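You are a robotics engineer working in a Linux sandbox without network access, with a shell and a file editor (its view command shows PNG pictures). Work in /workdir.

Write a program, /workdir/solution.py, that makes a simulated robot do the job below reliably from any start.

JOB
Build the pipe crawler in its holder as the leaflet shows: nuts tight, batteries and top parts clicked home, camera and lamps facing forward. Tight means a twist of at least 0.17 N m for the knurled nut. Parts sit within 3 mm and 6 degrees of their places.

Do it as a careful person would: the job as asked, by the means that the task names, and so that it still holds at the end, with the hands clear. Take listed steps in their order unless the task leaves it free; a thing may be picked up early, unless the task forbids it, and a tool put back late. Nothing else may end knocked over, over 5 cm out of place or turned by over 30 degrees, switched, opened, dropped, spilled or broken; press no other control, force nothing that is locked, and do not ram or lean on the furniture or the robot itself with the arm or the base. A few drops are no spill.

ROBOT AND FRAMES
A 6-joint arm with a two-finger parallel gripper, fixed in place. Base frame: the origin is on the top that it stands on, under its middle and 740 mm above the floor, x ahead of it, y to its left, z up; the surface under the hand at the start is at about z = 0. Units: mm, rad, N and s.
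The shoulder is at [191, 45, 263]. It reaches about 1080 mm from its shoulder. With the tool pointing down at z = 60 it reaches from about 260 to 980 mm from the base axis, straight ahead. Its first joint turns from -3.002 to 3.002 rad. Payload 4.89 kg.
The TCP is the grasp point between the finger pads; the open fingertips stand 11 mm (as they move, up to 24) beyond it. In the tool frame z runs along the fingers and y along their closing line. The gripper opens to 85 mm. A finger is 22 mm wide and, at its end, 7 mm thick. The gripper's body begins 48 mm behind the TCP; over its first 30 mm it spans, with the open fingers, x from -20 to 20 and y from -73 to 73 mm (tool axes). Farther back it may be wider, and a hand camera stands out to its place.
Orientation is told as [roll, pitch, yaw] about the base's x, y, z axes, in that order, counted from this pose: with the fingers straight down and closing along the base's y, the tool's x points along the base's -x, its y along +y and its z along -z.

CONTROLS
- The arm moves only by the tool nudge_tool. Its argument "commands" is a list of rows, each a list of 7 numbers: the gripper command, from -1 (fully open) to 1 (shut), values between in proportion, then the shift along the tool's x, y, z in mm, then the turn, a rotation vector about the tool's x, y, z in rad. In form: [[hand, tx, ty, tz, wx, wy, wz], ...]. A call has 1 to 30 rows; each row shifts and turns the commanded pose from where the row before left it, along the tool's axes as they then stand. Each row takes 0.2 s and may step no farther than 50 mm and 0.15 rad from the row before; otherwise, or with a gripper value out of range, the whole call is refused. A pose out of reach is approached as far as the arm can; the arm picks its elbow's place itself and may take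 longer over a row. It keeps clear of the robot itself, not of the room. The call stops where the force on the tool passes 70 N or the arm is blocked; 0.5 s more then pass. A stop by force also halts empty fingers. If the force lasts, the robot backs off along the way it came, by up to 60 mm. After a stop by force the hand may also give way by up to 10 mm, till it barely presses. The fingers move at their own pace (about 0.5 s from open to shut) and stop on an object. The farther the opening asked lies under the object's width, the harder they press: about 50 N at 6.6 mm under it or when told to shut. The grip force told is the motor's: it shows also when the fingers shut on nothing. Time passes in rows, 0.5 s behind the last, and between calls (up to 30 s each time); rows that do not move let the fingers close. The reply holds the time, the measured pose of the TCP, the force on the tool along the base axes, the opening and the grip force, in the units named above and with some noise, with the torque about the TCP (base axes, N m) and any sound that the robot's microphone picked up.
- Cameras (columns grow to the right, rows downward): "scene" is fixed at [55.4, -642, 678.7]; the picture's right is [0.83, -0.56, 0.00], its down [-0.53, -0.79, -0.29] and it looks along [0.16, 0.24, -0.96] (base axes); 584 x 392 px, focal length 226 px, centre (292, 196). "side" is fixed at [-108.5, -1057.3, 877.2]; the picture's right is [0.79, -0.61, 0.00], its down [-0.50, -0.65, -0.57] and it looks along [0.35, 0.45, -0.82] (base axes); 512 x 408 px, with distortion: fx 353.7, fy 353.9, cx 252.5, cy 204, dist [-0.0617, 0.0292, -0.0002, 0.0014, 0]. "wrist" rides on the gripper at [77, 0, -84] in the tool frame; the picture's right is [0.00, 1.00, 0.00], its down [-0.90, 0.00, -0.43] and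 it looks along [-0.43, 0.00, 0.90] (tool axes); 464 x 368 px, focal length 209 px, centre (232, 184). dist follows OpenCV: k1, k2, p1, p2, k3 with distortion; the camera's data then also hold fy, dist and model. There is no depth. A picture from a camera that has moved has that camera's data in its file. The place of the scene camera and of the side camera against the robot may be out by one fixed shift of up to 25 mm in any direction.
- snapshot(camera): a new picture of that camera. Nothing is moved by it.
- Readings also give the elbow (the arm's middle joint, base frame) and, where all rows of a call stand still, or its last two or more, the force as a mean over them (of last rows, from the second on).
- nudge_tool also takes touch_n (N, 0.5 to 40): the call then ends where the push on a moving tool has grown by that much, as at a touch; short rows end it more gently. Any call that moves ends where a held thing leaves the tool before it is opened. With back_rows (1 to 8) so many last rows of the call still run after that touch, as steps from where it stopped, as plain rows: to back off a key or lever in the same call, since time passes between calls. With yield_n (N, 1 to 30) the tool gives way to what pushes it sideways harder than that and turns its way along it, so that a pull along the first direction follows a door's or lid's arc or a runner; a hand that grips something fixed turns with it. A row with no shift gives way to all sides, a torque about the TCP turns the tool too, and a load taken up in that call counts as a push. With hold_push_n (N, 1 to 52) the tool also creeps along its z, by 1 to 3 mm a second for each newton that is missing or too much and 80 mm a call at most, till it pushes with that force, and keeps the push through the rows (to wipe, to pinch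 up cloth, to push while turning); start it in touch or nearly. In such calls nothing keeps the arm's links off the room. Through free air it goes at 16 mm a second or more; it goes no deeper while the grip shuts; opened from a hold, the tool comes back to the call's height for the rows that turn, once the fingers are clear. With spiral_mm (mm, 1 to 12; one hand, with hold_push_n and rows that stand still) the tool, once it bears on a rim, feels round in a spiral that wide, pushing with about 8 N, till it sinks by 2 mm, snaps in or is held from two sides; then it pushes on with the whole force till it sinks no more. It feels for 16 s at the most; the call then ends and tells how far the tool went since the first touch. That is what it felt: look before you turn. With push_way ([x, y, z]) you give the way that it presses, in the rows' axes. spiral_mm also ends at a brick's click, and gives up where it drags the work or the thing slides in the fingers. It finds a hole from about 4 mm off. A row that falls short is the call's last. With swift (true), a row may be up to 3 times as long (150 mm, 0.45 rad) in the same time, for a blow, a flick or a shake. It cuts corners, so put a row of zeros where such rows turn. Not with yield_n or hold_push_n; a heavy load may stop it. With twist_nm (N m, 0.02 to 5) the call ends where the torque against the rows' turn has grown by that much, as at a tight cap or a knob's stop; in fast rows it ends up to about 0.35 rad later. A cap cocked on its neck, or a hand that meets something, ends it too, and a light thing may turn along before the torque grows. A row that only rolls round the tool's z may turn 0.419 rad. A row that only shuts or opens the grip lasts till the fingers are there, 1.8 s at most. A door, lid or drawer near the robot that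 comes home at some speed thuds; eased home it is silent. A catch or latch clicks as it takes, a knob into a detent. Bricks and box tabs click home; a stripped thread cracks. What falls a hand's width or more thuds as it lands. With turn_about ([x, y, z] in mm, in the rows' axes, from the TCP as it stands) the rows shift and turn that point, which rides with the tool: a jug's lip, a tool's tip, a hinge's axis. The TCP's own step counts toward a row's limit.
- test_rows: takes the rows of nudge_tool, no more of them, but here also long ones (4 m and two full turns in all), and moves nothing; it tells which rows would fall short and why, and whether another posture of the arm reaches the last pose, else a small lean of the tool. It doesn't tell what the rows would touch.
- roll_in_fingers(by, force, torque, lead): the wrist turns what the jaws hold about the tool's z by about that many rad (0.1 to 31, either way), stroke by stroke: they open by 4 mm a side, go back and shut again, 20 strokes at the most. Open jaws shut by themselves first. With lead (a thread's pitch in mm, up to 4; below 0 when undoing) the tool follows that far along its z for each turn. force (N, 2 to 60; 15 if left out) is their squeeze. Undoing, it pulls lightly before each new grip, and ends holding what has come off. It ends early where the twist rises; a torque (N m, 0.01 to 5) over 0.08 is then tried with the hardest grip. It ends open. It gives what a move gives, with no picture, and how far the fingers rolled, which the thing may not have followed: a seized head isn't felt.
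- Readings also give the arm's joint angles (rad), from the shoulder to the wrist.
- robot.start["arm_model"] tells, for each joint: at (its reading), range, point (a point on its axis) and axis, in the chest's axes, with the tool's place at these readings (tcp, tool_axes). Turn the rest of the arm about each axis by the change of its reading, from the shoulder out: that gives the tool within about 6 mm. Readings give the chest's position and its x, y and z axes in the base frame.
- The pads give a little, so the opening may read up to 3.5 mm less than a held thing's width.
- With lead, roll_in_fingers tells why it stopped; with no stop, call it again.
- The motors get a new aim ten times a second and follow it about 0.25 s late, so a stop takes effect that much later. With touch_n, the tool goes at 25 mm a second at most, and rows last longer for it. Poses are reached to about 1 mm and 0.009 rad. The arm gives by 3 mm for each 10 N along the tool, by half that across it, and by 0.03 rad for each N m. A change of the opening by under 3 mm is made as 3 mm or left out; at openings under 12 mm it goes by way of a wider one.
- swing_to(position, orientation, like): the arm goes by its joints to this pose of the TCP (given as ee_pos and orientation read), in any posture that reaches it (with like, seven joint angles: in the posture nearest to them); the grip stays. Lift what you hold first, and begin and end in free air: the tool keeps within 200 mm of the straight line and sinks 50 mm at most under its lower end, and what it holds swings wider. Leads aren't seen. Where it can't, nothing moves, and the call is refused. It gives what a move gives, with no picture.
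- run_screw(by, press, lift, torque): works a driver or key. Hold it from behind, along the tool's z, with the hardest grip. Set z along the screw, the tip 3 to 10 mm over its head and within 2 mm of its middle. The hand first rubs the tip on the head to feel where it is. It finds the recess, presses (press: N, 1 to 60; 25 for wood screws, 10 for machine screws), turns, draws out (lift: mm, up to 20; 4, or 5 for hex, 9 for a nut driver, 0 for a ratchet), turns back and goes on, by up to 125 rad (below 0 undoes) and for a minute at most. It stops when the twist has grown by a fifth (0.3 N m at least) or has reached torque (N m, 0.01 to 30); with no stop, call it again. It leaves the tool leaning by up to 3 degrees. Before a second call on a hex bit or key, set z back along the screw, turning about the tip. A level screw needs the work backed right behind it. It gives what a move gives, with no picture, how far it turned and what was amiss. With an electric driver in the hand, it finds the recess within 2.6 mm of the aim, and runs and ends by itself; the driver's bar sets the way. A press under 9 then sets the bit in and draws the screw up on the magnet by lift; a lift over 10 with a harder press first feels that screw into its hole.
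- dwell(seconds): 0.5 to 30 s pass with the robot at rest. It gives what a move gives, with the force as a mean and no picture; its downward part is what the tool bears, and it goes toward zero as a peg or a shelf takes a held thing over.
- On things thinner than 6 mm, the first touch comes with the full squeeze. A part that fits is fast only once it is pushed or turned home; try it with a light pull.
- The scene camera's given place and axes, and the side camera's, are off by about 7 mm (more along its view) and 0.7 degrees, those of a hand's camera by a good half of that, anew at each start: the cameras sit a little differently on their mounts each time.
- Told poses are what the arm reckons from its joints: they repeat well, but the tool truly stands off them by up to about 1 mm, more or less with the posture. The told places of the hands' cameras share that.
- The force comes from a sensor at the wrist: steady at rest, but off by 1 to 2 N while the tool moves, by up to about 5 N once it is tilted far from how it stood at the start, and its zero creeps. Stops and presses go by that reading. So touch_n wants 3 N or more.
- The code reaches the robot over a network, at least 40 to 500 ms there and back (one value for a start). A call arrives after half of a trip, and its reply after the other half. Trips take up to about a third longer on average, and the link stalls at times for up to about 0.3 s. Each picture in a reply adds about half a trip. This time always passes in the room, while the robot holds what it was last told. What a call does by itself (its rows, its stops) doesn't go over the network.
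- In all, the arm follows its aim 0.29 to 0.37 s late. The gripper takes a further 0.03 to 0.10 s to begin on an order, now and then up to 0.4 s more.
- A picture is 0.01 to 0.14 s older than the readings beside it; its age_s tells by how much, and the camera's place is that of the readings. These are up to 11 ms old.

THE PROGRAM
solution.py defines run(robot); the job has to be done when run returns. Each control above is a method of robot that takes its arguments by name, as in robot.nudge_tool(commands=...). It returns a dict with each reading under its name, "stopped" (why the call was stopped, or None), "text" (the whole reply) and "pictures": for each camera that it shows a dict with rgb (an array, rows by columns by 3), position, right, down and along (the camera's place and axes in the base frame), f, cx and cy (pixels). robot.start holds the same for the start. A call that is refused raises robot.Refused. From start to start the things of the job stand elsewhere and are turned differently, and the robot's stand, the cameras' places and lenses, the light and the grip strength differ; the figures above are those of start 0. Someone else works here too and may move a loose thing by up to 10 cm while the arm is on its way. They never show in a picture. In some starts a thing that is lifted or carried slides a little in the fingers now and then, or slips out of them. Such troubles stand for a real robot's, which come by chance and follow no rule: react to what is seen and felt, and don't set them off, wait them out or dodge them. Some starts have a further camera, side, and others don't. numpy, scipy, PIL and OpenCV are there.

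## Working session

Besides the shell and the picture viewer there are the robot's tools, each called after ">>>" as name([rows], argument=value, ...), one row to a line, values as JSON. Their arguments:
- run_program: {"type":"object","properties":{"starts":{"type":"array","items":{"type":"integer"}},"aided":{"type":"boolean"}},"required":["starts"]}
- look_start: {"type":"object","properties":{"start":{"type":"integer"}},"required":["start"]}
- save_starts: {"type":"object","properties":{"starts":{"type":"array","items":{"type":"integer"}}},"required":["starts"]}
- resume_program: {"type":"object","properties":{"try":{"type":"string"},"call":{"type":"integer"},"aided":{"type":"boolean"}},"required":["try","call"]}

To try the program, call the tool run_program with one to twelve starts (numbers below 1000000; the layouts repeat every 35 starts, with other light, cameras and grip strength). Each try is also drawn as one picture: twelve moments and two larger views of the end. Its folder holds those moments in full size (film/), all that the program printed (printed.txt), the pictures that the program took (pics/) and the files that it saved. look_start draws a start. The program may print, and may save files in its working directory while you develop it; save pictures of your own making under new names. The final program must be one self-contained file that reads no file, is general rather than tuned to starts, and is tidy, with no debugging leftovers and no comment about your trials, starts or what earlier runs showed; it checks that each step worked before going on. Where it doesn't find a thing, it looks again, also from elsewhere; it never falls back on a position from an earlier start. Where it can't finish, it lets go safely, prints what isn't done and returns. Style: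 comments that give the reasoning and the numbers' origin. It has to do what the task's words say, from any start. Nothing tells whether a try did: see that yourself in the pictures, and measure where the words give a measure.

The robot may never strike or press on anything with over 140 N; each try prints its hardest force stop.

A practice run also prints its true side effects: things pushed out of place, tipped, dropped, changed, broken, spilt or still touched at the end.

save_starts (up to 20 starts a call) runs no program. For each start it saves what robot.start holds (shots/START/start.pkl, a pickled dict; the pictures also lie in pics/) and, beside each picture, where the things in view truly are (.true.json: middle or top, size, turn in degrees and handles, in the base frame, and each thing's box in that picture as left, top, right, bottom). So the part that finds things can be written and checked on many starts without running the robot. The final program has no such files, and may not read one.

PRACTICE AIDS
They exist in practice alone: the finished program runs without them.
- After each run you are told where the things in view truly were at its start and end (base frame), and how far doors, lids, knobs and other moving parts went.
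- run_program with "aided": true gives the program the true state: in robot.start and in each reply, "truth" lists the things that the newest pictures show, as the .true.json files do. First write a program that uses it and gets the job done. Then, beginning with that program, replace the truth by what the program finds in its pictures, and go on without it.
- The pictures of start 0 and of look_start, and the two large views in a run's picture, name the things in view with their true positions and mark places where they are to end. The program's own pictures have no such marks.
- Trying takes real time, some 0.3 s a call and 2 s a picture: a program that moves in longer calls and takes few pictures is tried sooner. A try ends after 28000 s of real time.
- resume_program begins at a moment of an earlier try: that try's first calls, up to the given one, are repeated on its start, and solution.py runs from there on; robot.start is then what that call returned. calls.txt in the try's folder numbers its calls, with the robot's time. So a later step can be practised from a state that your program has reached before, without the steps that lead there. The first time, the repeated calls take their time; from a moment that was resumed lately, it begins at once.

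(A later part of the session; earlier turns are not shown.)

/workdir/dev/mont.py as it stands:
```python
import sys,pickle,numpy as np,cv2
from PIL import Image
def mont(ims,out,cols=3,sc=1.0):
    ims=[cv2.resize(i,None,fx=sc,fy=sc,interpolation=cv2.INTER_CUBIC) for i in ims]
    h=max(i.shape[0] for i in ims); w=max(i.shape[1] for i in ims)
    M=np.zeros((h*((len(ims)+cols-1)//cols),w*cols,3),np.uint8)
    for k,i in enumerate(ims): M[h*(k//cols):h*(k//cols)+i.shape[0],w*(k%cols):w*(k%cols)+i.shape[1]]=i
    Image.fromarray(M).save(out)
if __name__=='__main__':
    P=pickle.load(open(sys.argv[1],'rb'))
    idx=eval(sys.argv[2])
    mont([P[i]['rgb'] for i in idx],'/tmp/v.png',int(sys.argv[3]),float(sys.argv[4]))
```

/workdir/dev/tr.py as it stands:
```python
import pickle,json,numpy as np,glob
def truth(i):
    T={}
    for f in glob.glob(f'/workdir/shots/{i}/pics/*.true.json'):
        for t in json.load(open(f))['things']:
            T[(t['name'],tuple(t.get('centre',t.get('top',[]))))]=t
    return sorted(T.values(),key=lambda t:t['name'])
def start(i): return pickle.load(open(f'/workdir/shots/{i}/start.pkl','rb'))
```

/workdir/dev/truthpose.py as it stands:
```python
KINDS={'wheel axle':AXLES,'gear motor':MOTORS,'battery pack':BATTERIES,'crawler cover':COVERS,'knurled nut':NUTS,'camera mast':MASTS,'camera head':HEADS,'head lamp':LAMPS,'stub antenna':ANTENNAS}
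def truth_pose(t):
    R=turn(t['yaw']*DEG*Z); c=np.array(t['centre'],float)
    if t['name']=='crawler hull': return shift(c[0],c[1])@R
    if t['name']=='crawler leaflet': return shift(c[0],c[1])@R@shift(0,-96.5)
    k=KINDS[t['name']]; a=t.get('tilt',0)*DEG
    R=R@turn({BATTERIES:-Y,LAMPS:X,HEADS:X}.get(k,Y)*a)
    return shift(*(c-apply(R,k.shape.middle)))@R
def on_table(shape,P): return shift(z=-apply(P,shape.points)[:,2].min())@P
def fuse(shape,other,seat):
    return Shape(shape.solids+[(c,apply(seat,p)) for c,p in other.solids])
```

```bash
cd /workdir/dev; cat src/50_plan.py src/55_hand.py
```

```text
# ------------------------------------------------------------------------------------- planning

# The tool's pose in the part's frame; the gap on the part and before; how much wider a skew may leave it.
Grasp = collections.namedtuple("Grasp", "tool width opening play", defaults=(0,))
# The part's poses before and after; its seat in the hull's frame, if it goes there; whether it is
# lodged there already and only has to go deeper; and whether it is raked along instead of lifted.
Move = collections.namedtuple("Move", "source grasp target seat lodged raked", defaults=(None, False, False))
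NO_LOAD = np.zeros((0, 4))
STAND_OFF = 85      # from here the camera has the part in full view, and the hand is above the others
TIP_ROOM = 2.5      # between fingertip and table: twice what the arm's reckoning may be out
RAKE_STROKE = 130   # from the arm's farthest reach to where the hand can point straight down
OVERHANG = 230      # how far hand and wrist may stray from the work, into a room that is unknown


def corridor(pose):
    """The way in to a tool pose, from the stand-off; the last 15 mm go straight down."""
    return [shift(*STAND_OFF * unit(Z - pose[:3, 2])) @ pose, shift(z=15) @ pose, pose]


def load_balls(shape, grasp):
    return move_balls(inverse(grasp.tool), as_balls(lattice(box(*zip(shape.low, shape.high)), 14)))


def pad_contact(shape, tool, width):
    """The area in mm2 on which each pad bears; 0 if a wider bit of the shape is within 1 mm of them."""
    def inside(half_gap, spare):
        across, along = np.meshgrid(np.linspace(-10 - spare, 10 + spare, 11), np.linspace(-37, spare - 1, 19))
        return [(shape.clearance(apply(tool, np.c_[across.ravel(), np.full(across.size, side * half_gap),
                                                   along.ravel() + fingertip(width)])) < 0).sum() for side in BOTH]

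    return 0 if any(inside(width / 2 + 1.5, 2)) else 4 * min(inside(width / 2 - 0.9, 0))


def stands(pose):
    """Whether a part is upright within 14 degrees, which flat pads can still square up."""
    return pose[2, 2] > np.cos(14 * DEG)


def turns_needed(up):
    """How many quarter turns stand a part upright."""
    return int(round(1 - up[2]))


def strain(joints):
    """0 in a comfortable posture; more near the stand's pole, stretched, folded or twisted."""
    pan, _, elbow, _, bend, roll = joints
    return (3 * ramp(-pan, 1.5, 2) + 2 * ramp(elbow, 0.5, 0) + 3 * ramp(elbow, 2.35, 2.75)
            + ramp(abs(bend - np.pi / 2), 0.6, 1.3) + ramp(abs(roll), 1.5, 3) / 2)


def beyond(corners, points):
    """How far each point lies outside the polygon round these corners, seen from above."""
    sides = ConvexHull(np.array(corners)[:, :2], qhull_options="QJ").equations
    return (points[:, :2] @ sides[:, :2].T + sides[:, 2]).max(1)


def clearance(balls, things):
    """The least distance between the balls and the things, up to 40 mm."""
    least = 40.0
    for thing in things:
        away = np.linalg.norm(balls[:, :3] - thing.middle, axis=1) - balls[:, 3]
        near = balls[away < thing.shape.radius + least]
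        if len(near):
            least = min(least, (thing.clearance(near[:, :3]) - near[:, 3]).min())
    return least


class Planner:
    """Finds grasps, free spots and routes among the things on the table."""

    def __init__(self, arm, tool):
        self.arm = arm
        self.fixed = [Thing(STAND, np.eye(4))]
        self.crawler = Thing(HULL_IN_HOLDER)
        self.loose = []
        self.on_table = []          # points where the table is known to be
        self.visited = [arm.origin, tool[:3, 3], tool[:3, 3] + 20 * X, tool[:3, 3] + 20 * Y]
        self.clutter = LEAFLET.high[2]      # how high the things may be that haven't been seen
        self.barred = []            # tool poses that did not work out
        self.daring = False         # whether tight and skewed grasps count too

    def things(self, without=None):
        return [thing for thing in [*self.fixed, self.crawler, *self.loose]
                if thing is not without and thing.pose is not None]

    def room(self, joints, gap, load=NO_LOAD, without=None):
        """How near the robot and its load come to a thing, its bulk to the table or to itself."""
        pose = self.arm.pose(joints)
        long_links, wrist = self.arm.balls(joints)
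        body = move_balls(pose, BODY_BALLS)
        front = np.vstack([body, wrist])
        bulk = np.vstack([front, long_links[6:]])
        balls = np.vstack([bulk, move_balls(pose, np.vstack([finger_balls(round(gap)), load]))])
        return min(clearance(balls, self.things(without)), (bulk[:, 2] - bulk[:, 3]).min(),
                   (cdist(body[:, :3], long_links[:, :3]) - body[:, 3:] - long_links[:, 3]).min(),
                   OVERHANG - (beyond(self.on_table + self.visited, front) + front[:, 3]).max())

    def effort(self, pose):
        """The greatest strain on the way in to a tool pose; infinite where it can't be done."""
        joints = [self.arm.solve(step) for step in corridor(pose)[::2]]
        if any(q is None for q in joints) or any(
                distance(pose, other) < 15 and angle_between(pose, other) < 0.2 for other in self.barred):
            return np.inf
        return max(strain(q) for q in joints)

    def passable(self, part, pose, grasp, margin, load_margin):
        """Whether the hand gets to the part in this pose, and away with it, with room to spare."""
        top, low, end = corridor(pose @ grasp.tool)
        load = load_balls(part.shape, grasp)
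        hand = np.vstack([finger_balls(round(grasp.opening)), BODY_BALLS])
        for tool in (end, low, blend(low, top, 0.33), blend(low, top, 0.67), top):
            joints = self.arm.solve(tool)
            if (joints is None or self.room(joints, 85 if tool is top else grasp.opening, without=part) < margin
                    or clearance(move_balls(tool, hand), [Thing(part.shape, pose)]) < 0.8
                    or clearance(move_balls(tool, load), self.things(part)) < load_margin):
                return False
        return True

    def opened(self, part, pose, grasp):
        """The grasp with the widest opening that gets through, or None."""
        # The load is taken as a box, which may well reach into a close neighbour.
        overlap = min(0, clearance(move_balls(pose @ grasp.tool, load_balls(part.shape, grasp)), self.things(part)))
        for spare, margin in [(22, 6), (12, 6)] + [(8, 2)] * self.daring:
            wide = grasp._replace(opening=min(grasp.width + grasp.play + spare, 85))
            if self.passable(part, pose, wide, margin, overlap - 8):
                return wide
        return None

    def seating(self, part, pose, seat):
        """The move that takes an upright part from above and straight to its seat, or None."""
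        if not stands(pose):
            return None
        kind, goal, options = part.kind, self.crawler.pose @ seat, []
        closing, tips, width = kind.hold
        for side in BOTH:
            grasp = Grasp(frame(side * closing, -Z, tips + fingertip(width) * Z), width, width + 7)
            sources, targets = [sorted((self.effort(at @ twin @ grasp.tool), k) for k, twin
                                       in enumerate(kind.twins)) for at in (pose, goal)]
            options += [(first + second, grasp, pose @ kind.twins[i], goal @ kind.twins[j])
                        for first, i in sources for second, j in targets[:2] if first + second < np.inf]
        for _, grasp, source, target in sorted(options, key=lambda option: option[0]):
            if self.room(self.arm.solve(target @ grasp.tool), grasp.opening, without=part) > 0.5:
                if kind.lodged(pose, goal):
                    return Move(shift(z=max(pose[2, 3] - goal[2, 3], 0)) @ target, grasp, target, seat, True)
                wide = self.opened(part, source, grasp)
                if wide:
                    return Move(source, wide, target, seat)
        return None

    def grasps(self, part, pose, new_up=None):
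        """Grasps to lift the part by and set it down as it lies, or with new_up on top; best first.

        The tool leans about the line along which the pads close, so the part can be tipped by the
        difference between the lean at which it is taken and that at which it is left.
        """
        up, options = pose[2, :3], []
        skews = np.arange(-3, 4) * 11 * DEG if self.daring and new_up is None else (0,)
        new_up = part.kind.settled(pose) if new_up is None else new_up
        for rank, (closing, middle, width) in enumerate(part.kind.grips):
            if abs(closing @ up) > (0.8 if self.daring else 0.4) or abs(closing @ new_up) > 0.25:
                continue
            corners = np.vstack([*finger_solids(width), *finger_solids(min(width + 22 + 12 * self.daring, 85))])
            for side, lean, skew in itertools.product(BOTH, np.arange(-70, 71, 7) * DEG, skews):
                line = apply(turn(skew * up), closing)
                top = unit(up - line * (line @ up))
                back = np.cos(lean) * top + np.sin(lean) * np.cross(line, top)
                if min(back @ up, back @ new_up) < np.cos(71 * DEG):
                    continue
                # The pads reach half their width past the middle, unless the table is in the way.
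                tool = frame(side * line, -back, middle) @ shift(z=11 - fingertip(width))
                for way in (up, new_up):
                    lowest = (apply(tool, corners) @ way).min() - (part.shape.points @ way).min()
                    tool = shift(*unit(way - line * (line @ way)) * max(0, TIP_ROOM - lowest)) @ tool
                area = pad_contact(part.shape, tool, width) if skew == 0 else 50
                if area >= 30:
                    cost = self.effort(pose @ tool) + 0.15 * rank + 5 * abs(skew) + 40 / area - back @ (up + new_up)
                    options.append((cost, Grasp(tool, width, 85, 20 * abs(skew))))
        for cost, grasp in sorted(options, key=lambda option: option[0]):
            grasp = cost < np.inf and self.opened(part, pose, grasp)
            if grasp:
                yield grasp

    def spots(self, part, pose):
        """A few roomy places on the table, in easy reach and near the way to the crawler."""
        polar = np.array(list(itertools.product(np.arange(400, 781, 25), np.arange(-1.7, 2.6, 0.04))))
        points = self.arm.origin * (1, 1, 0) + 30 * Z + polar[:, :1] * np.c_[
            np.cos(polar[:, 1]), np.sin(polar[:, 1]), np.zeros(len(polar))]
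        points = points[beyond(self.on_table, points) < -10]
        others = [*self.things(part), Thing(FINISHED, self.crawler.pose)]
        free = np.min([thing.clearance(points) for thing in others], axis=0) - part.shape.radius / 3
        cost = cdist(points, [pose[:3, 3], self.crawler.middle]).sum(1) - 6 * np.minimum(free, 70 + part.shape.radius)
        chosen = []
        for k in np.argsort(cost):
            if len(chosen) < 8 and free[k] > 30 and all(np.linalg.norm(points[k] - p) > 70 for p in chosen):
                chosen.append(points[k])
        return [shift(x, y) for x, y, _ in chosen]

    def landings(self, part, pose, grasp, up):
        """Moves that leave the part, held by this grasp, on a free spot with this side up; best first."""
        targets = [(0.3 * rank, spot @ turn(yaw * DEG * Z) @ part.kind.resting(up))
                   for rank, spot in enumerate(self.spots(part, pose)) for yaw in range(0, 360, 30)]
        costs = [cost + self.effort(target @ grasp.tool) + 0.1 * angle_between(target, pose) for cost, target in targets]
        for k in np.argsort(costs):
            if costs[k] < np.inf and self.passable(part, targets[k][1], grasp, margin=10, load_margin=20):
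                yield Move(pose, grasp, targets[k][1])

    def transfers(self, part, pose, new_up=None):
        """Moves that leave the part on a free spot, as it lies or with new_up on top; best first."""
        up = part.kind.settled(pose) if new_up is None else new_up
        for grasp in itertools.islice(self.grasps(part, pose, new_up), 6):
            yield from itertools.islice(self.landings(part, pose, grasp, up), 6)

    def rakings(self, part):
        """Moves that draw a part along the table, toward the robot first.

        The shut fingertips go down behind it, or only behind its top: the cover's peg is 7 mm high.
        """
        fingers, pose = finger_balls(0), part.pose
        inward, top = unit((self.arm.origin - part.middle) * (1, 1, 0)), apply(pose, part.shape.points)[:, 2].max()
        for yaw, aside, level, lean in itertools.product(sorted(range(-160, 181, 20), key=abs), (0, -0.65, 0.65),
                                                         (TIP_ROOM, top + TIP_ROOM - PEG), (0, 30, 45)):
            way = apply(turn(yaw * DEG * Z), inward)
            across = np.cross(way, Z)
            tool = (shift(*part.middle[:2], level) @ shift(*aside * part.shape.radius * across)
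                    @ turn(-lean * DEG * across) @ frame(across, -Z, np.zeros(3)) @ shift(-11, 0, -fingertip(0)))
            if clearance(move_balls(tool, fingers), [part]) > 0 or self.effort(tool) == np.inf:
                continue
            while clearance(move_balls(shift(*2 * way) @ tool, fingers), [part]) < TIP_ROOM - 0.1:
                tool = shift(*-way) @ tool
            grasp = Grasp(inverse(pose) @ tool, 0, 0)
            lane = [shift(*stroke * way) @ pose for stroke in np.linspace(0, RAKE_STROKE, 5)]
            spare = min(10, clearance(move_balls(tool, load_balls(part.shape, grasp)), self.things(part)) - 1)
            if (self.effort(tool) < np.inf and beyond([self.arm.origin, *self.on_table], lane[-1][None, :3, 3]) < 20
                    and all(self.passable(part, place, grasp, 6, spare) for place in lane)):
                yield Move(pose, grasp, lane[-1], raked=True)

    def first_move(self, part, pose, seat, moves):
        """The first of this many moves that bring the part from this pose to its seat, or None."""
        if moves == 1:
            return self.seating(part, pose, seat)
        needed = turns_needed(part.kind.settled(pose))
        ups = [up for up in part.kind.ups if turns_needed(up) == needed - 1] + [None] * (moves > needed + 1)
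        return next((move for up in ups for move in self.transfers(part, pose, up)
                     if self.first_move(part, move.target, seat, moves - 1)), None)

    def next_move(self, part, seat):
        """The part's next move toward its seat: with room to spare, after raking if need be; else daring."""
        def from_pose(pose):
            least = turns_needed(part.kind.settled(pose)) + 1
            return self.first_move(part, pose, seat, least) or self.first_move(part, pose, seat, least + 1)

        self.daring = False
        move = from_pose(part.pose)
        if move is None and apply(part.pose, part.shape.points)[:, 2].min() < 2:
            move = next((move for move in itertools.islice(self.rakings(part), 8) if from_pose(move.target)), None)
        if move is None:
            self.daring = True
            move = from_pose(part.pose)
        return move

    def move_aside(self, part):
        """A move that takes the part to a free spot, or None."""
        for self.daring in (False, True):
            for move in self.transfers(part, part.pose):
                return move
        return None

    def neighbours(self, part):
        """The loose parts that an open hand at this one may meet, the nearest first."""
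        gaps = {other: other.clearance(part.middle[None])[0] - part.shape.radius
                for other in self.loose if other is not part and other.pose is not None}
        return [other for other in sorted(gaps, key=gaps.get) if gaps[other] < 73]

    def hemmed_in(self, part):
        """Whether the crawler, once it has its wheels, would leave the part no room to be taken."""
        built = Thing(FINISHED, self.crawler.pose)
        near = clearance(as_balls(apply(part.pose, part.shape.points)), [built])
        if not 8 < near < 40:
            return near <= 8
        self.daring, self.fixed = False, [*self.fixed, built]
        grasp = next(self.grasps(part, part.pose), None)
        self.fixed.pop()
        return grasp is None

    def viewpoint(self, point, away, facing=None):
        """A free tool pose that points at a place from so far away, or None.

        The camera is to be on the side that facing names, if any. It leans only to gain reach.
        """
        outward = unit((point - self.arm.origin) * (1, 1, 0))
        options = []
        for lean, yaw in itertools.product((0, -15, 15, 30, 45), range(0, 360, 30)):
            pose = (shift(*point) @ turn(lean * DEG * np.cross(outward, Z)) @ turn(yaw * DEG * Z)
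                    @ frame(np.cross(Z, outward), -Z, away * Z))
            joints = self.arm.solve(pose)
            if joints is not None and pose[2, 3] > self.clutter + 30:
                wish = -outward if facing is None else facing
                options.append((strain(joints) + abs(lean) / 20 - 2 * wish @ pose[:3, 0], pose, joints))
        return next((pose for _, pose, joints in sorted(options, key=lambda option: option[0])
                     if self.room(joints, 85) > 20), None)

    def route(self, start, goal, gap, load=NO_LOAD, without=None):
        """Tool poses from these joint angles to those: straight, else by way of a raised posture.

        Away from its ends a route keeps 25 mm from everything known, if it can, and as much above
        the clutter: that clears any loose part, also one that has been moved unseen.
        """
        hand = np.vstack([finger_balls(round(gap)), load])[:, :3]

        def spare(joints):
            lowest = apply(self.arm.pose(joints), hand)[:, 2].min()
            return min(self.room(joints, gap, load, without), lowest - self.clutter)

        ends = [(self.arm.pose(joints), spare(joints)) for joints in (start, goal)]
        detours = [(0, 600), *itertools.product((0.12, 0.25, 0.45, 0.7, 1), (600, 430, 780))]
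        for margin, swing, (share, radius) in itertools.product((25, 10), (0, 1), detours):
            raised = self.arm.solve(frame(Y, -Z, (self.arm.origin[0] + radius, 0, 400)))
            raised[0] = self.arm.polar(self.on_table[0] if self.on_table else self.visited[1])[1]
            vias = [start, *[q + share * (raised - q) * (swing, 1, 1, 1, 1, 0) for q in (start, goal)], goal]
            # A step of the path shifts the hand by 30 mm or so.
            path = np.vstack([np.linspace(a, b, int(np.abs((b - a) * (30, 25, 18, 12, 12, 5)).max()) + 2)
                              for a, b in zip(vias, vias[1:])])
            if all(spare(q) >= min(margin, *[least - 3 + margin / 125 * distance(self.arm.pose(q), end)
                                             for end, least in ends]) for q in path):
                return [self.arm.pose(q) for q in path]
        raise Setback("no free route")


# --------------------------------------------------------------------------------------- moving

GIVE = np.array([0.15, 0.15, 0.3])      # mm for each N along the tool's axes, as given for the arm


def paced(poses, step=46.0):
    """One pose for each row, along the line through these poses, with a gentle start and end."""
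    marks = np.cumsum([0] + [max(distance(a, b) / step, angle_between(a, b) / 0.14, 1e-9)
                             for a, b in zip(poses, poses[1:])])
    for count in itertools.count(1):
        sizes = np.minimum(1, 0.4 * np.minimum(np.arange(count) + 1, count - np.arange(count)))
        if sizes.sum() >= marks[-1]:
            break
    places = np.interp(np.cumsum(sizes) / sizes.sum() * marks[-1], marks, np.arange(len(poses)))
    legs = np.minimum(places.astype(int), len(poses) - 2)
    return [blend(poses[leg], poses[leg + 1], place - leg) for leg, place in zip(legs, places)]


class Hand:
    """Moves the tool along poses, and keeps the newest readings."""

    def __init__(self, robot):
        self.robot = robot
        self.opening, self.aim = 85.0, None
        self.held = 0.0     # the gap at which the fingers took hold of what they carry
        self.snaps = 0      # how many catches have been heard
        self.tare = 0.0     # what the force sensor read for z when the hand was last in free air
        self.read(robot.start)

    def read(self, reply):
        self.reply, self.gap, self.stopped = reply, reply["finger_gap"], reply["stopped"] or ""
        self.snaps += any(line.startswith("heard") and "snap" in line for line in reply["text"].splitlines())
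        self.joints = np.delete(reply["joint angles"], 2)       # the third of the seven is idle
        self.pose = shift(*reply["ee_pos"])
        self.pose[:3, :3] = Rotation.from_euler("xyz", reply["orientation"]).as_matrix() * (-1, 1, -1)
        # Rows count from the robot's aim, which it does not tell. What was last asked for and what
        # it reads are each within half a millimetre of that; their mean is nearer still.
        near = self.aim is not None and distance(self.aim, self.pose) < 1.5 and (
            angle_between(self.aim, self.pose) < 0.012)
        self.aim = blend(self.aim, self.pose, 0.5) if near else self.pose

    def call(self, control, **arguments):
        try:
            self.read(control(**arguments))
        except self.robot.Refused as refusal:
            self.aim = self.pose
            raise Setback(f"the robot refused: {refusal}") from refusal
        if "blocked" in self.stopped:
            raise Setback(self.stopped)
        # The pads' give accounts for 3.5 mm at most.
        if self.held and (self.gap < self.held - 4 or "left the tool" in self.stopped):
            self.held = 0.0
            raise Setback("it slipped from the grip")

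    def rows(self, poses, **options):
        """Runs one row for each pose; tells whether nothing stopped it."""
        for first in range(0, len(poses), 30):
            steps = [inverse(a) @ b for a, b in itertools.pairwise([self.aim, *poses[first:first + 30]])]
            self.aim = poses[first + len(steps) - 1]
            self.call(self.robot.nudge_tool, **options, commands=[
                [1 - self.opening / 42.5, *step[:3, 3].tolist(), *turn_vector(step).tolist()] for step in steps])
            if self.stopped:
                return False
        return True

    def go(self, *poses, step=46.0):
        """Through free air. The still row at the end lets the arm catch up before a picture."""
        if not self.rows(paced([self.aim, *poses], step) + [poses[-1]]) or distance(self.pose, poses[-1]) > 8:
            raise Setback(f"the arm did not get there ({self.stopped})")
        self.tare = self.reply["contact_force"][2]

    def feel(self, *poses, force=8, step=5.0):
        """Slowly, ready to stop at a touch; tells whether it did."""
        return not self.rows(paced([self.aim, *poses], step), touch_n=force)

    def touch(self, pose):
        """As lightly as the sensor allows, and so slowly that the late stop adds only a few N."""
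        return self.feel(pose, force=4, step=1.5)

    def grip(self, opening):
        self.held, self.opening = 0.0, float(np.clip(opening, 0, 85))
        self.rows([self.aim])

    def clasp(self):
        """Shuts the fingers; tells whether something is between them."""
        self.grip(0)
        self.held = self.gap * (self.gap > 4)
        return self.held > 0

    def press(self, force, seconds=1.0, **options):
        """Pushes along the tool with this force, and eases off."""
        if self.rows([self.aim] * round(seconds / 0.2), hold_push_n=force, **options):
            # The robot's aim now lies beyond the tool by what the arm has given.
            self.aim = self.pose @ shift(*-GIVE * (self.reply["contact_force"] @ self.pose[:3, :3]))
            self.rows(paced([self.aim, self.pose], 10))

    def holds_fast(self):
        """A light pull. A part that is fast takes one end of the crawler along, which weighs 2.5 N or more."""
        start, raised = self.aim, shift(z=5) @ self.aim
        self.rows(paced([start, raised], 2) + [raised] * 3)
        pull = self.tare - self.reply["contact_force"][2]
        self.touch(start)
        return pull > 1.7

    def roll(self, **arguments):
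        """Turns what is between the fingers, which open for each new stroke."""
        self.held = 0.0
        self.call(self.robot.roll_in_fingers, **arguments)

    def above(self, pose):
        return self.pose[2, 3] - pose[2, 3]

    def withdraw(self):
        self.go(*corridor(self.pose)[1::-1], step=25)
```

```bash
cd /workdir/dev; cat src/58_look.py
```

```text
# -------------------------------------------------------------------------------- looking round

# Places in the hull's frame, in a ring: from 230 mm above them the camera covers the work area twice.
RING = [(-135, 130), (-380, 130), (-380, -160), (-135, -160), (135, -160), (380, -160), (380, 130), (135, 130)]
PART_HEIGHT = 55    # of the antenna when it stands; only the wheels are a little higher


def calibrated(guess, views):
    """The share of the hull's outline that fits, its pose, and the camera's error on the hand.

    Each view shows the hull shifted by that error, which turns with the hand; so views from
    several sides tell the two apart. That gets the fit near enough to settle on the right edges.
    """
    guesses = [guess @ turn(yaw * DEG * Z) for yaw in range(-3, 4)]
    matches = [Search([view], []).best(HULL_IN_HOLDER, guesses, 21, 3, UPRIGHT) for view in views]
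    seen = [(view, match.pose[:3, 3]) for view, match in zip(views, matches) if match.score > LIKELY]
    if len(seen) < 3:
        return 0.0, guess, np.eye(4)
    rates = np.vstack([np.c_[X, Y, -view.pose[:3, :3]] for view, _ in seen])
    x, y, *error = np.linalg.lstsq(rates, np.concatenate([place for _, place in seen]), rcond=None)[0]
    for view in views:
        view.pose = view.pose @ shift(*error)
    hull = Thing(HULL, frame(best_of(matches).pose[:3, 1], Z, (x, y, 0)))
    share = fit(hull, views, reaches=(4, 3, 2, 1.5, 1.5), mounting=MOUNTING)
    return share, hull.pose, inverse(views[0].told) @ views[0].pose


class Lookout:
    """Takes the hand camera about, and keeps the planner's idea of the table up to date."""

    def __init__(self, robot):
        self.robot, self.hand, self.arm = robot, Hand(robot), Arm(robot.start)
        self.plan = Planner(self.arm, self.hand.pose)
        self.crawler = self.plan.crawler
        self.work = self.hand.pose[:3, 3] * (1, 1, 0)       # the middle of the work, as far as known
        self.camera_error = np.eye(4)

    def travel(self, pose, part=None, grasp=None):
        """Through free air, with the part in the fingers or else with them wide open."""
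        goal = self.arm.solve(pose)
        if goal is None:
            raise Setback("out of reach")
        if part is None:
            self.hand.opening = 85
        load = NO_LOAD if part is None else load_balls(part.shape, grasp)
        self.hand.go(*self.plan.route(self.hand.joints, goal, max(self.hand.gap, self.hand.opening), load, part), pose)

    def view(self, picture, error=np.eye(4)):
        robot = [Thing(gripper_shape(round(self.hand.gap)), self.hand.pose), Thing(STAND, np.eye(4))]
        return ColourView(picture, self.work, error, robot, self.plan.things())

    def look(self):
        return self.view(self.robot.snapshot(camera="wrist")["pictures"]["wrist"], self.camera_error)

    def look_from(self, poses):
        """The views from those of the tool poses that the hand can get to."""
        views = []
        for pose in poses:
            if pose is not None:
                with contextlib.suppress(Setback):
                    self.travel(pose)
                    views.append(self.look())
        return views

    def look_round(self, point, away, sides):
        """Views of a point from several sides, beginning with the one that the camera is on."""
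        return self.look_from([self.plan.viewpoint(point, away, apply(turn(2 * np.pi * k / sides * Z), self.hand.pose[:3, 0]))
                               for k in range(sides)])

    def sweep(self, facing=None):
        """Views of the whole work area."""
        return self.look_from(self.plan.viewpoint(apply(self.crawler.pose, np.array([x, y, 0])), 230, facing)
                              for x, y in RING)

    # ------------------------------------------------------------------------ the first survey

    def survey(self):
        self.find_hull()
        self.find_surroundings()
        self.calibrate()
        self.plan.visited += [apply(self.crawler.pose, np.array([x, y, 0])) for x, y in RING]
        self.plan.loose = [Part(kind) for kind, _ in STEPS]
        for facing in (None, unit(self.work)):
            if any(part.pose is None for part in self.plan.loose):
                self.name_parts(self.sweep(facing), self.plan.loose)
        self.plan.on_table += [part.middle for part in self.plan.loose if part.pose is not None]

    def find_hull(self):
        """The fixed camera suggests where the hull is, else the hand's; a look from above decides."""
        def overviews():
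            yield self.view(self.robot.start["pictures"]["scene"])
            for way in (X, Y, -X, -Y):
                yield from self.look_from([self.plan.viewpoint(self.work + 80 * way, 400, -way)])

        for overview in overviews():
            guesses = ranked(Search([overview], []).upright(HULL_IN_HOLDER, self.work, 550, 6), FAINT)
            self.hand.go(shift(z=max(0, self.plan.clutter + 75 - self.hand.pose[2, 3])) @ self.hand.pose)
            for guess in guesses[:2]:
                place = guess.pose[:3, 3]
                self.plan.visited.append(place)
                for view in self.look_from([self.plan.viewpoint(place, 340)]):
                    match = best_of(Search([view], []).upright(HULL_IN_HOLDER, place, 120, 2))
                    if match.score > LIKELY:
                        self.crawler.pose, self.work = match.pose, match.pose[:3, 3]
                        self.plan.on_table = list(apply(match.pose, np.vstack([np.zeros(3), box(250, 230, 0)])))
                        return
                self.plan.visited.pop()
        raise Impasse("the hull is nowhere to be seen")

    def find_surroundings(self):
        """The leaflet stands behind the work, and the crawler faces to its right as it does on the leaflet."""
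        hull, views = self.crawler.pose, []
        places = [hull @ turn(half * np.pi * Z) @ shift(y=200) @ turn(yaw * DEG * Z)
                  for half in (0, 1) for yaw in range(-12, 13, 6)]
        for height in (self.plan.clutter + 70, self.plan.clutter + 150):
            # The camera sees 48 degrees to each side; leaning by 20 more takes in the leaflet's top.
            views += self.look_from(hull @ shift(z=height) @ turn(side * lean * DEG * X) @ frame(side * Y, -Z, np.zeros(3))
                                    for side in BOTH for lean in (-20, 20))
            search = Search(views, self.plan.things(), on_bench=False)
            leaflet = best_of(search.best(LEAFLET, poses, 380, 20) for poses in (places[:5], places[5:]))
            if leaflet.score > LIKELY:
                break
        if leaflet.score < FAINT:
            raise Impasse("the leaflet is nowhere to be seen")
        if apply(inverse(hull), leaflet.pose[:3, 3])[1] < 0:
            self.crawler.pose = hull @ turn(np.pi * Z)
        self.plan.fixed.append(Thing(LEAFLET, leaflet.pose))
        bins = ranked(Search(views, self.plan.things(), on_bench=False).upright(BIN, self.work, 900, 2), FAINT)
        self.plan.fixed += [Thing(WALL, leaflet.pose), *[Thing(BIN, match.pose) for match in bins[:1]]]
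        self.plan.clutter = PART_HEIGHT

    def calibrate(self):
        """Finds the hull's exact pose and the camera's true place on the hand together."""
        for away in (120, 160, 140):
            views = self.look_round(self.work + HULL_TOP * Z, away, 4)
            share, pose, error = calibrated(self.crawler.pose, views)
            if share > 0.5:
                self.crawler.pose, self.camera_error = pose, error
                return
        raise Impasse("the hull can't be measured")

    def name_parts(self, views, parts):
        """Shares out the matches, the clearest first: a motor's black side would also pass for a lamp.

        Two like parts that lie close show as one patch; the second shows once the first is known.
        """
        for _ in range(3):
            missing = collections.Counter(part.kind for part in parts if part.pose is None)
            search = Search(views, self.plan.things())
            offers = [(match, kind) for kind, count in missing.items()
                      for match in ranked(search.near(kind, self.work, 650, count + 3), LIKELY)]
            for match, kind in sorted(offers, key=lambda offer: -offer[0].score):
                part = next((part for part in parts if part.kind is kind and part.pose is None), None)
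                if part and not any(Thing(kind.shape, match.pose).overlaps(thing) for thing in self.plan.things()):
                    part.pose = match.pose
            if not offers:
                return

    # ----------------------------------------------------------------------------- single parts

    def locate(self, part, least):
        """Measures the part from where the hand is; tells whether it scores that much."""
        search, poses = Search([self.look()], self.plan.things(part)), [part.pose]
        if len(part.kind.twins) == 1 and stands(part.pose):
            # Only a lens or a peg tells its front from its back, and it would fit either way round.
            # So this look, the closest, decides between the two without favour.
            poses.append(part.pose @ turn(np.pi * Z))
        expected, other = search.best(part.shape, poses, 8, 2), search.at(part.kind, part.middle)
        match = other if other.score > max(LIKELY, expected.score + SCATTER) else expected
        if match.score < LIKELY:
            # Bright metal takes on the colours round it, but keeps its edges.
            outline = Thing(part.shape, part.pose)
            match = best_of([match, Match(fit(outline, search.views, others=search.others), outline.pose)])
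        if match.score > least:
            part.pose = match.pose
        return match.score > least

    def study(self, part, place, reach):
        """The best Match about a place, from close by and from three sides."""
        search = Search(self.look_round(place, 70 + reach, 3), self.plan.things(part))
        match = best_of(search.near(part.kind, place, reach, 2))
        if match.score < CERTAIN:
            leaning = search.anyhow(part.kind, place, reach)
            match = leaning if leaning.score > match.score + 2 * SCATTER else match
        return match

    def follow_others(self, views):
        """A part that falls may knock others away. Those that no longer show in their places are sought anew."""
        moved = []
        for part in self.plan.loose:
            if part.pose is not None:
                search = Search(views, self.plan.things(part))
                seeing = [view for view in views if search.shown(part, view) > 0.7]
                if seeing and search.likeness(part, seeing, shifts_within(8, 2)).max() < ABSENT:
                    part.lose(part.middle)
                    moved.append(part)
        self.name_parts(views, moved)

    def leads(self, part):
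        """Places at which a lost part may be, each with a reach: ever farther from where it last was."""
        def likeliest(views, around, reach):
            self.follow_others(views)
            search = Search(views, self.plan.things(part))
            seeds = search.seeds(part.shape, around, reach, 5, (part.shape.radius / 2, COVER_TOP))
            return [(seed, 60) for seed in sorted(seeds, key=lambda seed: -search.at(part.kind, seed).score)[:2]]

        if part.last_place is not None:
            yield from likeliest(self.look_round(part.last_place * (1, 1, 0), 230, 2), part.last_place, 260)
        for side in BOTH:
            yield apply(self.crawler.pose, np.array([side * STUD_X, 0, HULL_TOP])), 110
        for facing in (None, unit(self.work)):
            yield from likeliest(self.sweep(facing), self.work, 750)

    def find(self, part):
        """Looks for a part that is lost."""
        best = NO_MATCH
        for place, reach in self.leads(part):
            best = best_of([best, self.study(part, place, reach)])
            if best.score > LIKELY:
                break
        if best.score < FAINT:
            raise Impasse(f"the {part.kind.name} is nowhere to be seen")
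        part.pose = best.pose
```

```bash
cd /workdir/dev; cat src/60_job.py
```

```text
# -------------------------------------------------------------------------------------- the job

NUT_TORQUE = 0.25       # N m: half as much again as the 0.17 asked for, against the sensor's error
NUT_LEAD = 1.0          # mm a turn, as on an M6 stud
CLICK_FORCE = 50        # the stiffest push fit takes 45 N
SLIDE = 8               # mm that a part may slide down in the fingers before a look is sure to show it
SPIRALS = (3, 6)        # mm: the first covers the errors of sight and arm, the second a shifted grip
IN_HOLDER = np.array([1, 1, 0.3, 0.002, 0.002, 0.01])       # the play of hull and cover
IN_SEAT = np.array([2, 2, 3, 0.05, 0.05, 0.1])


class Builder(Lookout):
    def __init__(self, robot):
        super().__init__(robot)
        self.fitted = []            # the steps that are done

    def pieces(self):
        return [Thing(kind.shape, self.crawler.pose @ seat) for kind, seat in self.fitted]

    # ---------------------------------------------------------------------- taking and leaving

    def approach(self, part, next_move):
        """Goes to the stand-off for the part's next move, till a look from there bears it out."""
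        least = LIKELY
        for _ in range(8):
            if part.pose is None:
                self.find(part)
                least = FAINT
            move = next_move()
            if move is None:
                return None
            start, goal = [pose @ move.grasp.tool for pose in (move.source, move.target)]
            try:
                self.plan.route(self.arm.solve(corridor(start)[0]), self.arm.solve(corridor(goal)[0]),
                                move.grasp.width, load_balls(part.shape, move.grasp), part)
                self.travel(corridor(start)[0])
            except Setback:
                self.plan.barred.append(start)
                continue
            planned = part.pose
            if move.lodged:
                return move
            if not self.locate(part, least):
                part.lose(part.middle)
                continue
            source = part.pose @ inverse(planned) @ move.source
            if (distance(source, move.source) < 15 and angle_between(source, move.source) < 0.3
                    and self.plan.passable(part, source, move.grasp, 1.5, -np.inf)):
                return move._replace(source=source)
        raise Setback("no look bears out where it is")

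    def take(self, move):
        hand, (top, low, end) = self.hand, corridor(move.source @ move.grasp.tool)
        hand.opening = move.grasp.opening
        self.plan.barred.append(end)        # till it has worked out
        blocked = hand.feel(top, low, end) and distance(hand.pose, end) > 3
        # The pads give by up to 3.5 mm; any other gap means other faces or a corner between them.
        if blocked or not hand.clasp() or not -3.5 < hand.gap - move.grasp.width < 4 + move.grasp.play:
            hand.grip(move.grasp.opening)
            raise Setback("something is in the way" if blocked else "the fingers missed it")
        self.plan.barred.pop()
        if not move.lodged:
            hand.withdraw()

    def carry(self, part, move):
        """Takes the part to the stand-off over its target; gives the move as a look from there corrects it.

        The part may have slid down in the fingers on the way, and the crawler in its holder.
        """
        self.travel(corridor(move.target @ move.grasp.tool)[0], part, move.grasp)
        views, held = [self.look()], self.hand.pose @ inverse(move.grasp.tool)
        search = Search(views, self.plan.things(part), on_bench=False)
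        scores = [search.likeness(Thing(part.shape, shift(z=-slid) @ held), views, count=900)[0] for slid in range(20)]
        if max(scores) > max(LIKELY, max(scores[:SLIDE // 2]) + SCATTER):
            held = shift(z=-np.argmax(scores)) @ held
            move = move._replace(grasp=move.grasp._replace(tool=inverse(held) @ self.hand.pose))
        if move.seat is None:
            return move
        in_crawler = inverse(self.crawler.pose) @ move.target
        self.measure_crawler(views, [Thing(part.shape, held)])
        return move._replace(target=self.crawler.pose @ in_crawler)

    def let_go(self, opening):
        self.hand.grip(opening)
        self.hand.withdraw()

    def set_down(self, part, move):
        hand, end = self.hand, move.target @ move.grasp.tool
        self.plan.barred.append(end)        # till it has worked out
        if hand.feel(corridor(end)[1], shift(z=SLIDE + 2) @ end):
            raise Setback("the spot is not free")
        hand.touch(shift(z=-SLIDE - 2) @ end)
        self.plan.barred.pop()
        self.let_go(min(move.grasp.opening, hand.gap + 16))
        part.pose = move.target

    def rake(self, part, move):
        hand, (top, low, start) = self.hand, corridor(move.source @ move.grasp.tool)
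        hand.grip(move.grasp.opening)
        self.plan.barred.append(start)      # no second go, should the part be left behind
        if hand.feel(top, low, start) or hand.feel(move.target @ move.grasp.tool):
            raise Setback("something is in the way")
        hand.withdraw()
        part.lose(hand.pose[:3, 3])         # it may have turned, or slid off to one side

    def recover(self, part, move):
        """Ends with the hand empty and clear, and the part's pose in doubt."""
        hand = self.hand
        for _ in range(3):
            with contextlib.suppress(Setback):
                holding = hand.opening == 0 and hand.clasp()
                part.lose(hand.pose[:3, 3])
                hand.withdraw()
                if not holding:
                    return
                for landing in itertools.islice(self.plan.landings(part, move.source, move.grasp, move.target[2, :3]), 1):
                    self.set_down(part, self.carry(part, landing))
                    part.lose(part.middle)
                    return
        self.put_away()

    def put_away(self):
        """Lowers whatever is in the fingers till it bears, lets go and draws back."""
        hand = self.hand
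        with contextlib.suppress(Setback):
            if hand.opening == 0 and hand.clasp():
                hand.feel(shift(z=-hand.pose[2, 3]) @ hand.pose)
        with contextlib.suppress(Setback):
            self.let_go(hand.gap + 12)

    # --------------------------------------------------------------------------------- fitting

    def measure_crawler(self, views, others=()):
        """Takes its pose from the cover once that is on, else from the hull: each has 1 mm of play."""
        pieces = self.pieces()
        base = next((piece for piece in pieces if piece.shape is COVER), Thing(HULL, self.crawler.pose))
        expected, others = base.pose, [*others, *[piece for piece in pieces if piece is not base]]
        if fit(base, views, IN_HOLDER, others, reaches=(3, 2, 1.5)) > 0.5 and distance(base.pose, expected) < 3:
            self.crawler.pose = base.pose @ inverse(expected) @ self.crawler.pose

    def lower_in(self, end):
        """Tells whether the hand got all the way down. A push gets past a chamfer, a spiral past a rim."""
        hand = self.hand
        if hand.above(end) > 1:
            hand.press(10, 1 + hand.above(end) / 16)        # it creeps at 16 mm a second
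        for spiral in SPIRALS:
            if hand.above(end) > SLIDE / 2:
                hand.press(12, spiral_mm=spiral)
        if hand.above(end) > SLIDE:
            raise Setback("it does not go in")
        return hand.above(end) < 1.5

    def click_in(self, end, entry, snaps):
        """Tells whether the catch was heard. The part is not let go of before it is engaged."""
        hand = self.hand
        for spiral in SPIRALS:
            if hand.snaps == snaps:
                hand.press(CLICK_FORCE, spiral_mm=spiral)
        if hand.snaps == snaps:
            if hand.above(end) > entry - 2:
                raise Setback("it does not go in")
            hand.press(CLICK_FORCE + 2, 2)
        return hand.snaps > snaps

    def screw_on(self, end, entry, again):
        """Tells whether the nut came tight. One that has been tried before is first backed off."""
        hand = self.hand
        if again:
            hand.roll(by=-4 * np.pi, force=40, lead=-NUT_LEAD)
            came_off = "come off" in hand.stopped
            if not hand.clasp() or came_off:
                raise Setback("its thread has not taken")
        # A nut drops 5 mm over the stud before its thread takes; till then it would fall off.
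        on_stud = max(entry, hand.above(end)) - 3
        for spiral in SPIRALS:
            hand.press(8, spiral_mm=spiral)
            if hand.above(end) < on_stud:
                break
        else:
            raise Setback("it does not go on the stud")
        for _ in range(4):      # a call makes some three turns, and the stud has room for ten
            hand.roll(by=31, force=15, torque=NUT_TORQUE, lead=NUT_LEAD)
            if hand.stopped:
                break
        return "torque" in hand.stopped

    def in_seat(self, kind, pose, views, others):
        """Whether the views show the part within the job's 3 mm and 6 degrees, and 1 mm for the camera."""
        piece = Thing(kind.shape, pose)
        return (fit(piece, views, IN_SEAT, others) > 0.45
                and distance(piece.pose, pose) < 4 and kind.askew(piece.pose, pose) < 6 * DEG)

    def fit_in(self, part, move):
        hand, kind, snaps = self.hand, part.kind, self.hand.snaps
        end = move.target @ move.grasp.tool
        if not move.lodged and hand.feel(shift(z=kind.entry + SLIDE + 2) @ end):
            raise Setback("something is in the way over its seat")
        hand.touch(shift(z=-SLIDE / 2) @ end)
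        if kind.joint == "weight":
            home = self.lower_in(end)
        elif kind.joint == "click":
            # One that takes the full force in silence at the second go, too, may have been home already.
            home = self.click_in(end, kind.entry, snaps) or (move.lodged and hand.holds_fast())
        else:
            home = self.screw_on(end, kind.entry, move.lodged)
        self.let_go(move.grasp.width + 8)
        part.pose = move.target
        # A catch proves the place; so does a second go, at which the part can't have slid in the grip.
        proven = home and (kind.joint == "click" or move.lodged)
        if not (proven or self.in_seat(kind, part.pose, self.look_round(part.middle, 100, 2), self.plan.things(part))):
            raise Setback("it is not in its seat")
        if home or kind.joint == "weight":
            self.plan.loose.remove(part)
            self.fitted.append((kind, move.seat))
            self.crawler.shape = self.crawler.shape.joined(kind.shape, move.seat)

    # ------------------------------------------------------------------------------- the steps

    def attempt(self, part, next_move):
        """Makes the part's next move, or recovers from trying to. Tells whether there was one."""
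        move = None
        try:
            move = self.approach(part, next_move)
            if move is None:
                return False
            if move.raked:
                self.rake(part, move)
            else:
                self.take(move)
                move = move if move.lodged else self.carry(part, move)
                (self.set_down if move.seat is None else self.fit_in)(part, move)
        except Setback as setback:
            print(f"{part.kind.name}: {setback}")
            if move is not None:
                self.recover(part, move)
        return True

    def move_aside(self, part):
        return self.attempt(part, lambda: self.plan.move_aside(part))

    def make_room(self, axle):
        """The wheels reach out past the hull, so what lies there has to go before an axle comes."""
        for part in self.plan.loose * 3:
            if part is not axle and part.pose is not None and self.plan.hemmed_in(part):
                self.move_aside(part)

    def install(self, kind, seat):
        def trouble(part):
            if part.pose is None:
                return 1e4
            return 1e3 * turns_needed(kind.settled(part.pose)) + distance(part.pose, self.crawler.pose @ seat)

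        parts = collections.deque(sorted((part for part in self.plan.loose if part.kind is kind), key=trouble))
        for _ in range(14):
            part = parts[0]
            if kind is AXLES:
                self.make_room(part)
            if not self.attempt(part, lambda: self.plan.next_move(part, seat)):
                # No way to take it: a neighbour goes, else it is looked at anew; and what failed
                # before gets another chance.
                if not any(self.move_aside(other) for other in self.plan.neighbours(part)):
                    part.lose(part.middle)
                self.plan.barred.clear()
                parts.rotate()
            if part not in self.plan.loose:
                return
        raise Impasse(f"giving up on the {kind.name}")

    def inspect(self):
        """A last look at the finished crawler. Motor and batteries are covered, and the head vouches for the mast."""
        views = self.look_round(self.work + COVER_TOP * Z, 150, 3)
        self.measure_crawler(views)
        hull, pieces = Thing(HULL_IN_HOLDER, self.crawler.pose), self.pieces()
        for (kind, _), piece in zip(self.fitted, pieces):
            others = [hull, *[other for other in pieces if other is not piece]]
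            if kind not in (MOTORS, BATTERIES, MASTS) and not self.in_seat(kind, piece.pose, views, others):
                print(f"the {kind.name} may have shifted in its seat")

    def build(self):
        self.survey()
        while len(self.fitted) < len(STEPS):
            self.install(*STEPS[len(self.fitted)])
        self.inspect()


def run(robot):
    builder = Builder(robot)
    try:
        builder.build()
        print("the crawler is built")
    except Exception as reason:     # whatever ends the job, the hand has to let go safely
        builder.put_away()
        print(f"{reason}; not fitted:", ", ".join(kind.name for kind, _ in STEPS[len(builder.fitted):]))
```

```bash
cd /workdir/dev; diff <(cat src/*.py) solution_020.py; cat load.py; (python3 tplan.py "range(0,35,2)" 3 > /tmp/e3.txt &  python3 tplan.py "range(1,35,2)" 3 > /tmp/o3.txt; wait); cat /tmp/e3.txt /tmp/o3.txt
```

```text
420c420
<                         as_balls(np.linspace((0, 0, -100), (0, 0, -290), 10), 46),
---
>                         as_balls(np.linspace((0, 0, -100), (0, 0, -260), 9), 46),
481,484c481
<         """The upper arm and the forearm, and the wrist, as two sets of balls (x, y, z, radius).
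< 
<         The wrist's housings stand out past its axes by up to 80 mm, and no sensor feels for them.
<         """
---
>         """The upper arm and the forearm, and the wrist, as two sets of balls (x, y, z, radius)."""
489,490c486,487
<             (side, knee + side, 62), (knee, end, 48), (end - 25 * Y, beside, 56),
<             (end, end + 40 * unit(end - knee), 56), (beside + 60 * unit(beside - crossing), crossing, 56))]
---
>             (side, knee + side, 62), (knee, end, 48), (end - 20 * Y, beside, 48),
>             (1.2 * beside - 0.2 * crossing, crossing, 48))]
1237d1233
<         self.tare = 0.0     # what the force sensor read for z when the hand was last in free air
1258,1259d1253
<         if "blocked" in self.stopped:
<             raise Setback(self.stopped)
1280d1273
<         self.tare = self.reply["contact_force"][2]
1307,1314d1299
<     def holds_fast(self):
<         """A light pull. A part that is fast takes one end of the crawler along, which weighs 2.5 N or more."""
<         start, raised = self.aim, shift(z=5) @ self.aim
<         self.rows(paced([start, raised], 2) + [raised] * 3)
<         pull = self.tare - self.reply["contact_force"][2]
<         self.touch(start)
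<         return pull > 1.7
< 
1604d1588
<         self.plan.barred.append(end)        # till it has worked out
1607a1592
>             self.plan.barred.append(end)
1610d1594
<         self.plan.barred.pop()
1638d1621
<         self.plan.barred.append(end)        # till it has worked out
1639a1623
>             self.plan.barred.append(end)
1642d1625
<         self.plan.barred.pop()
1751,1752c1734,1735
<             # One that takes the full force in silence at the second go, too, may have been home already.
<             home = self.click_in(end, kind.entry, snaps) or (move.lodged and hand.holds_fast())
---
>             # One that takes the full force in silence at the second go, too, was home already.
>             home = self.click_in(end, kind.entry, snaps) or move.lodged
import glob,sys,time,pickle
for f in sorted(glob.glob('/workdir/dev/src/*.py')): exec(compile(open(f).read(),f,'exec'))
exec(open('/workdir/dev/truthpose.py').read())
from tr import *
np.set_printoptions(suppress=True,precision=2,linewidth=170)
from show import pics
from mont import mont
import os
def view_of(p,start):
    cit=inverse(Hand(type('R',(),{'start':start})).pose)@camera_pose(start['pictures']['wrist'])
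    tool=camera_pose(p)@inverse(cit)
    v=View(p,p['err'],[Thing(gripper_shape(round(p['gap'])),tool),Thing(STAND,np.eye(4))]); v.tool=tool; v.p=p
    return v
def overlay(v,things,sc=3,crop=None,others=()):
    im=cv2.resize(v.rgb.astype(np.uint8),None,fx=sc,fy=sc,interpolation=cv2.INTER_CUBIC); allp=[]
    for k,t in enumerate(things):
        pts,_=t.shape.outline(apply(inverse(t.pose),v.eye),np.linalg.norm(t.middle-v.eye)/v.focal*1.5); pts=apply(t.pose,pts); pts=pts[v.sees(pts,others)]
        px=(v.project(pts)+.5)*sc-.5; allp.append(px)
        for x,y in px: im[min(int(round(y)),len(im)-1),int(round(x))]=[(255,0,255),(0,255,255),(0,255,0)][k%3]
    if crop:
        c=((v.project(things[0].middle)+.5)*sc).astype(int); w,h=crop; x0=int(np.clip(c[0]-w//2,0,im.shape[1]-w)); y0=int(np.clip(c[1]-h//2,0,im.shape[0]-h)); im=im[y0:y0+h,x0:x0+w]
    return im
def save(ims,cols,sc=1):
    if os.path.exists('/tmp/v.png'): os.remove('/tmp/v.png')
    mont(ims,'/tmp/v.png',cols,sc)
def cview_of(p,start):
    v0=view_of(p,start); H=p['crawler']
    v=ColourView(p,H[:3,3] if H is not None else v0.tool[:3,3]*(1,1,0),p['err'],v0.robot); v.tool=v0.tool; v.p=p; return v
CC=np.array([(0,0,0),(150,150,255),(255,255,0),(255,140,0),(255,0,0),(0,200,0),(0,0,255),(0,255,255),(255,255,255),(150,130,90)],float)
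def paint(v):
    c=v.colours.copy(); c[PAPER]*=1.01; k=c.argmax(0); m=c.max(0)[...,None].clip(0,1); return (CC[k]*m+(1-m)*np.array([255,0,255])*.6).astype(np.uint8)
def perr(kind,pose,T):
    """error to nearest truth of this kind: mm, degrees (modulo twins)"""
    ts=[t for t in T if KINDS.get(t['name']) is kind]; m=apply(pose,kind.shape.middle)
    if not ts: return 999,999,None
    t=min(ts,key=lambda t:np.linalg.norm(t['centre']-m)); P=truth_pose(t)
    a=min(angle_between(pose@w,P) for w in kind.twins)/DEG
    if kind is AXLES: a=np.arccos(abs(pose[:3,1]@P[:3,1]).clip(0,1))/DEG
    if kind is NUTS: a=np.arccos((pose[:3,2]@P[:3,2]).clip(-1,1))/DEG
    return np.linalg.norm(t['centre']-m),a,t
ALL=[COVERS,AXLES,BATTERIES,NUTS,ANTENNAS,HEADS,MOTORS,LAMPS,MASTS]
def planner_at(D,n):
    p=min(D['pics'],key=lambda p:abs(p['n']-n)); s=D['start']; P=Planner(Arm(s),shift(*s['ee_pos'])); H=P.crawler.pose=p['crawler']; P.clutter=55
    P.fixed+=[Thing(sh,q) for sh,q in zip((LEAFLET,WALL,BIN),p['fixed'][1:])]
    K={k.name:k for k in ALL}; P.loose=[Part(K[a],b) for a,b in p['loose']]
    first=next(q for q in D['pics'] if q['loose'] and all(b is not None for a,b in q['loose']))
    P.on_table=list(apply(H,np.vstack([np.zeros(3),box(250,230,0)])))+[apply(b,K[a].shape.middle) for a,b in first['loose']]
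    P.visited+=[apply(H,np.array([x,y,0])) for x,y in RING]
    for k,seat in STEPS[:p['seated']]: P.crawler.shape=P.crawler.shape.joined(k.shape,seat)
    return P,p
def tum(start,name): return pickle.load(open(glob.glob(f'/workdir/runs/019_start{start}/t*{name}.pkl')[0],'rb'))
def crop_at(p,point,half=45,sc=3,label=''):
    v=View(p,p['err']); x,y=v.project(np.array(point,float)).round().astype(int)
    im=cv2.copyMakeBorder(p['rgb'],half,half,half,half,0)[max(y,0):max(y,0)+2*half,max(x,0):max(x,0)+2*half]
    if im.shape[:2]!=(2*half,2*half): im=np.zeros((2*half,2*half,3),np.uint8)
    im=cv2.resize(im,None,fx=sc,fy=sc,interpolation=cv2.INTER_CUBIC); cv2.putText(im,f"{p['n']} {label}",(2,12),0,0.4,(255,0,255),1); return im
0 29.1s 1213211123323 []
2 no hull
4 46.6s 1112221123332 []
6 30.5s 1212211223323 []
8 no hull
10 17.5s 1113211232333 ['daring head lamp']
12 23.1s 1213312132330 ['FAIL head lamp r=1053 x-az=102 n=0']
14 35.9s 1222211122232 ['aside battery pack True']
16 no hull
18 36.2s 1113312132323 ['aside knurled nut True']
20 23.7s 1112221123323 ['aside gear motor True']
22 16.5s 1112211132333 ['aside battery pack True']
24 no hull
26 12.2s 1112211132332 []
28 6.8s 1212211123222 []
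30 no hull
32 8.1s 1113211132323 []
34 8.6s 1213312122232 []
1 25.6s 1112311133332 ['aside battery pack True']
3 21.6s 1113211122223 ['aside wheel axle True']
5 no hull
7 no hull
9 no hull
11 26.8s 1113211132332 []
13 24.3s 1112211223332 ['aside antenna True']
15 22.1s 1213311122223 []
17 no hull
19 no hull
21 17.3s 1112311123332 []
23 27.1s 1112311132332 []
25 18.7s 1112212233323 []
27 18.6s 1112222232322 []
29 no hull
31 no hull
33 55.8s 1122311223222 []
```

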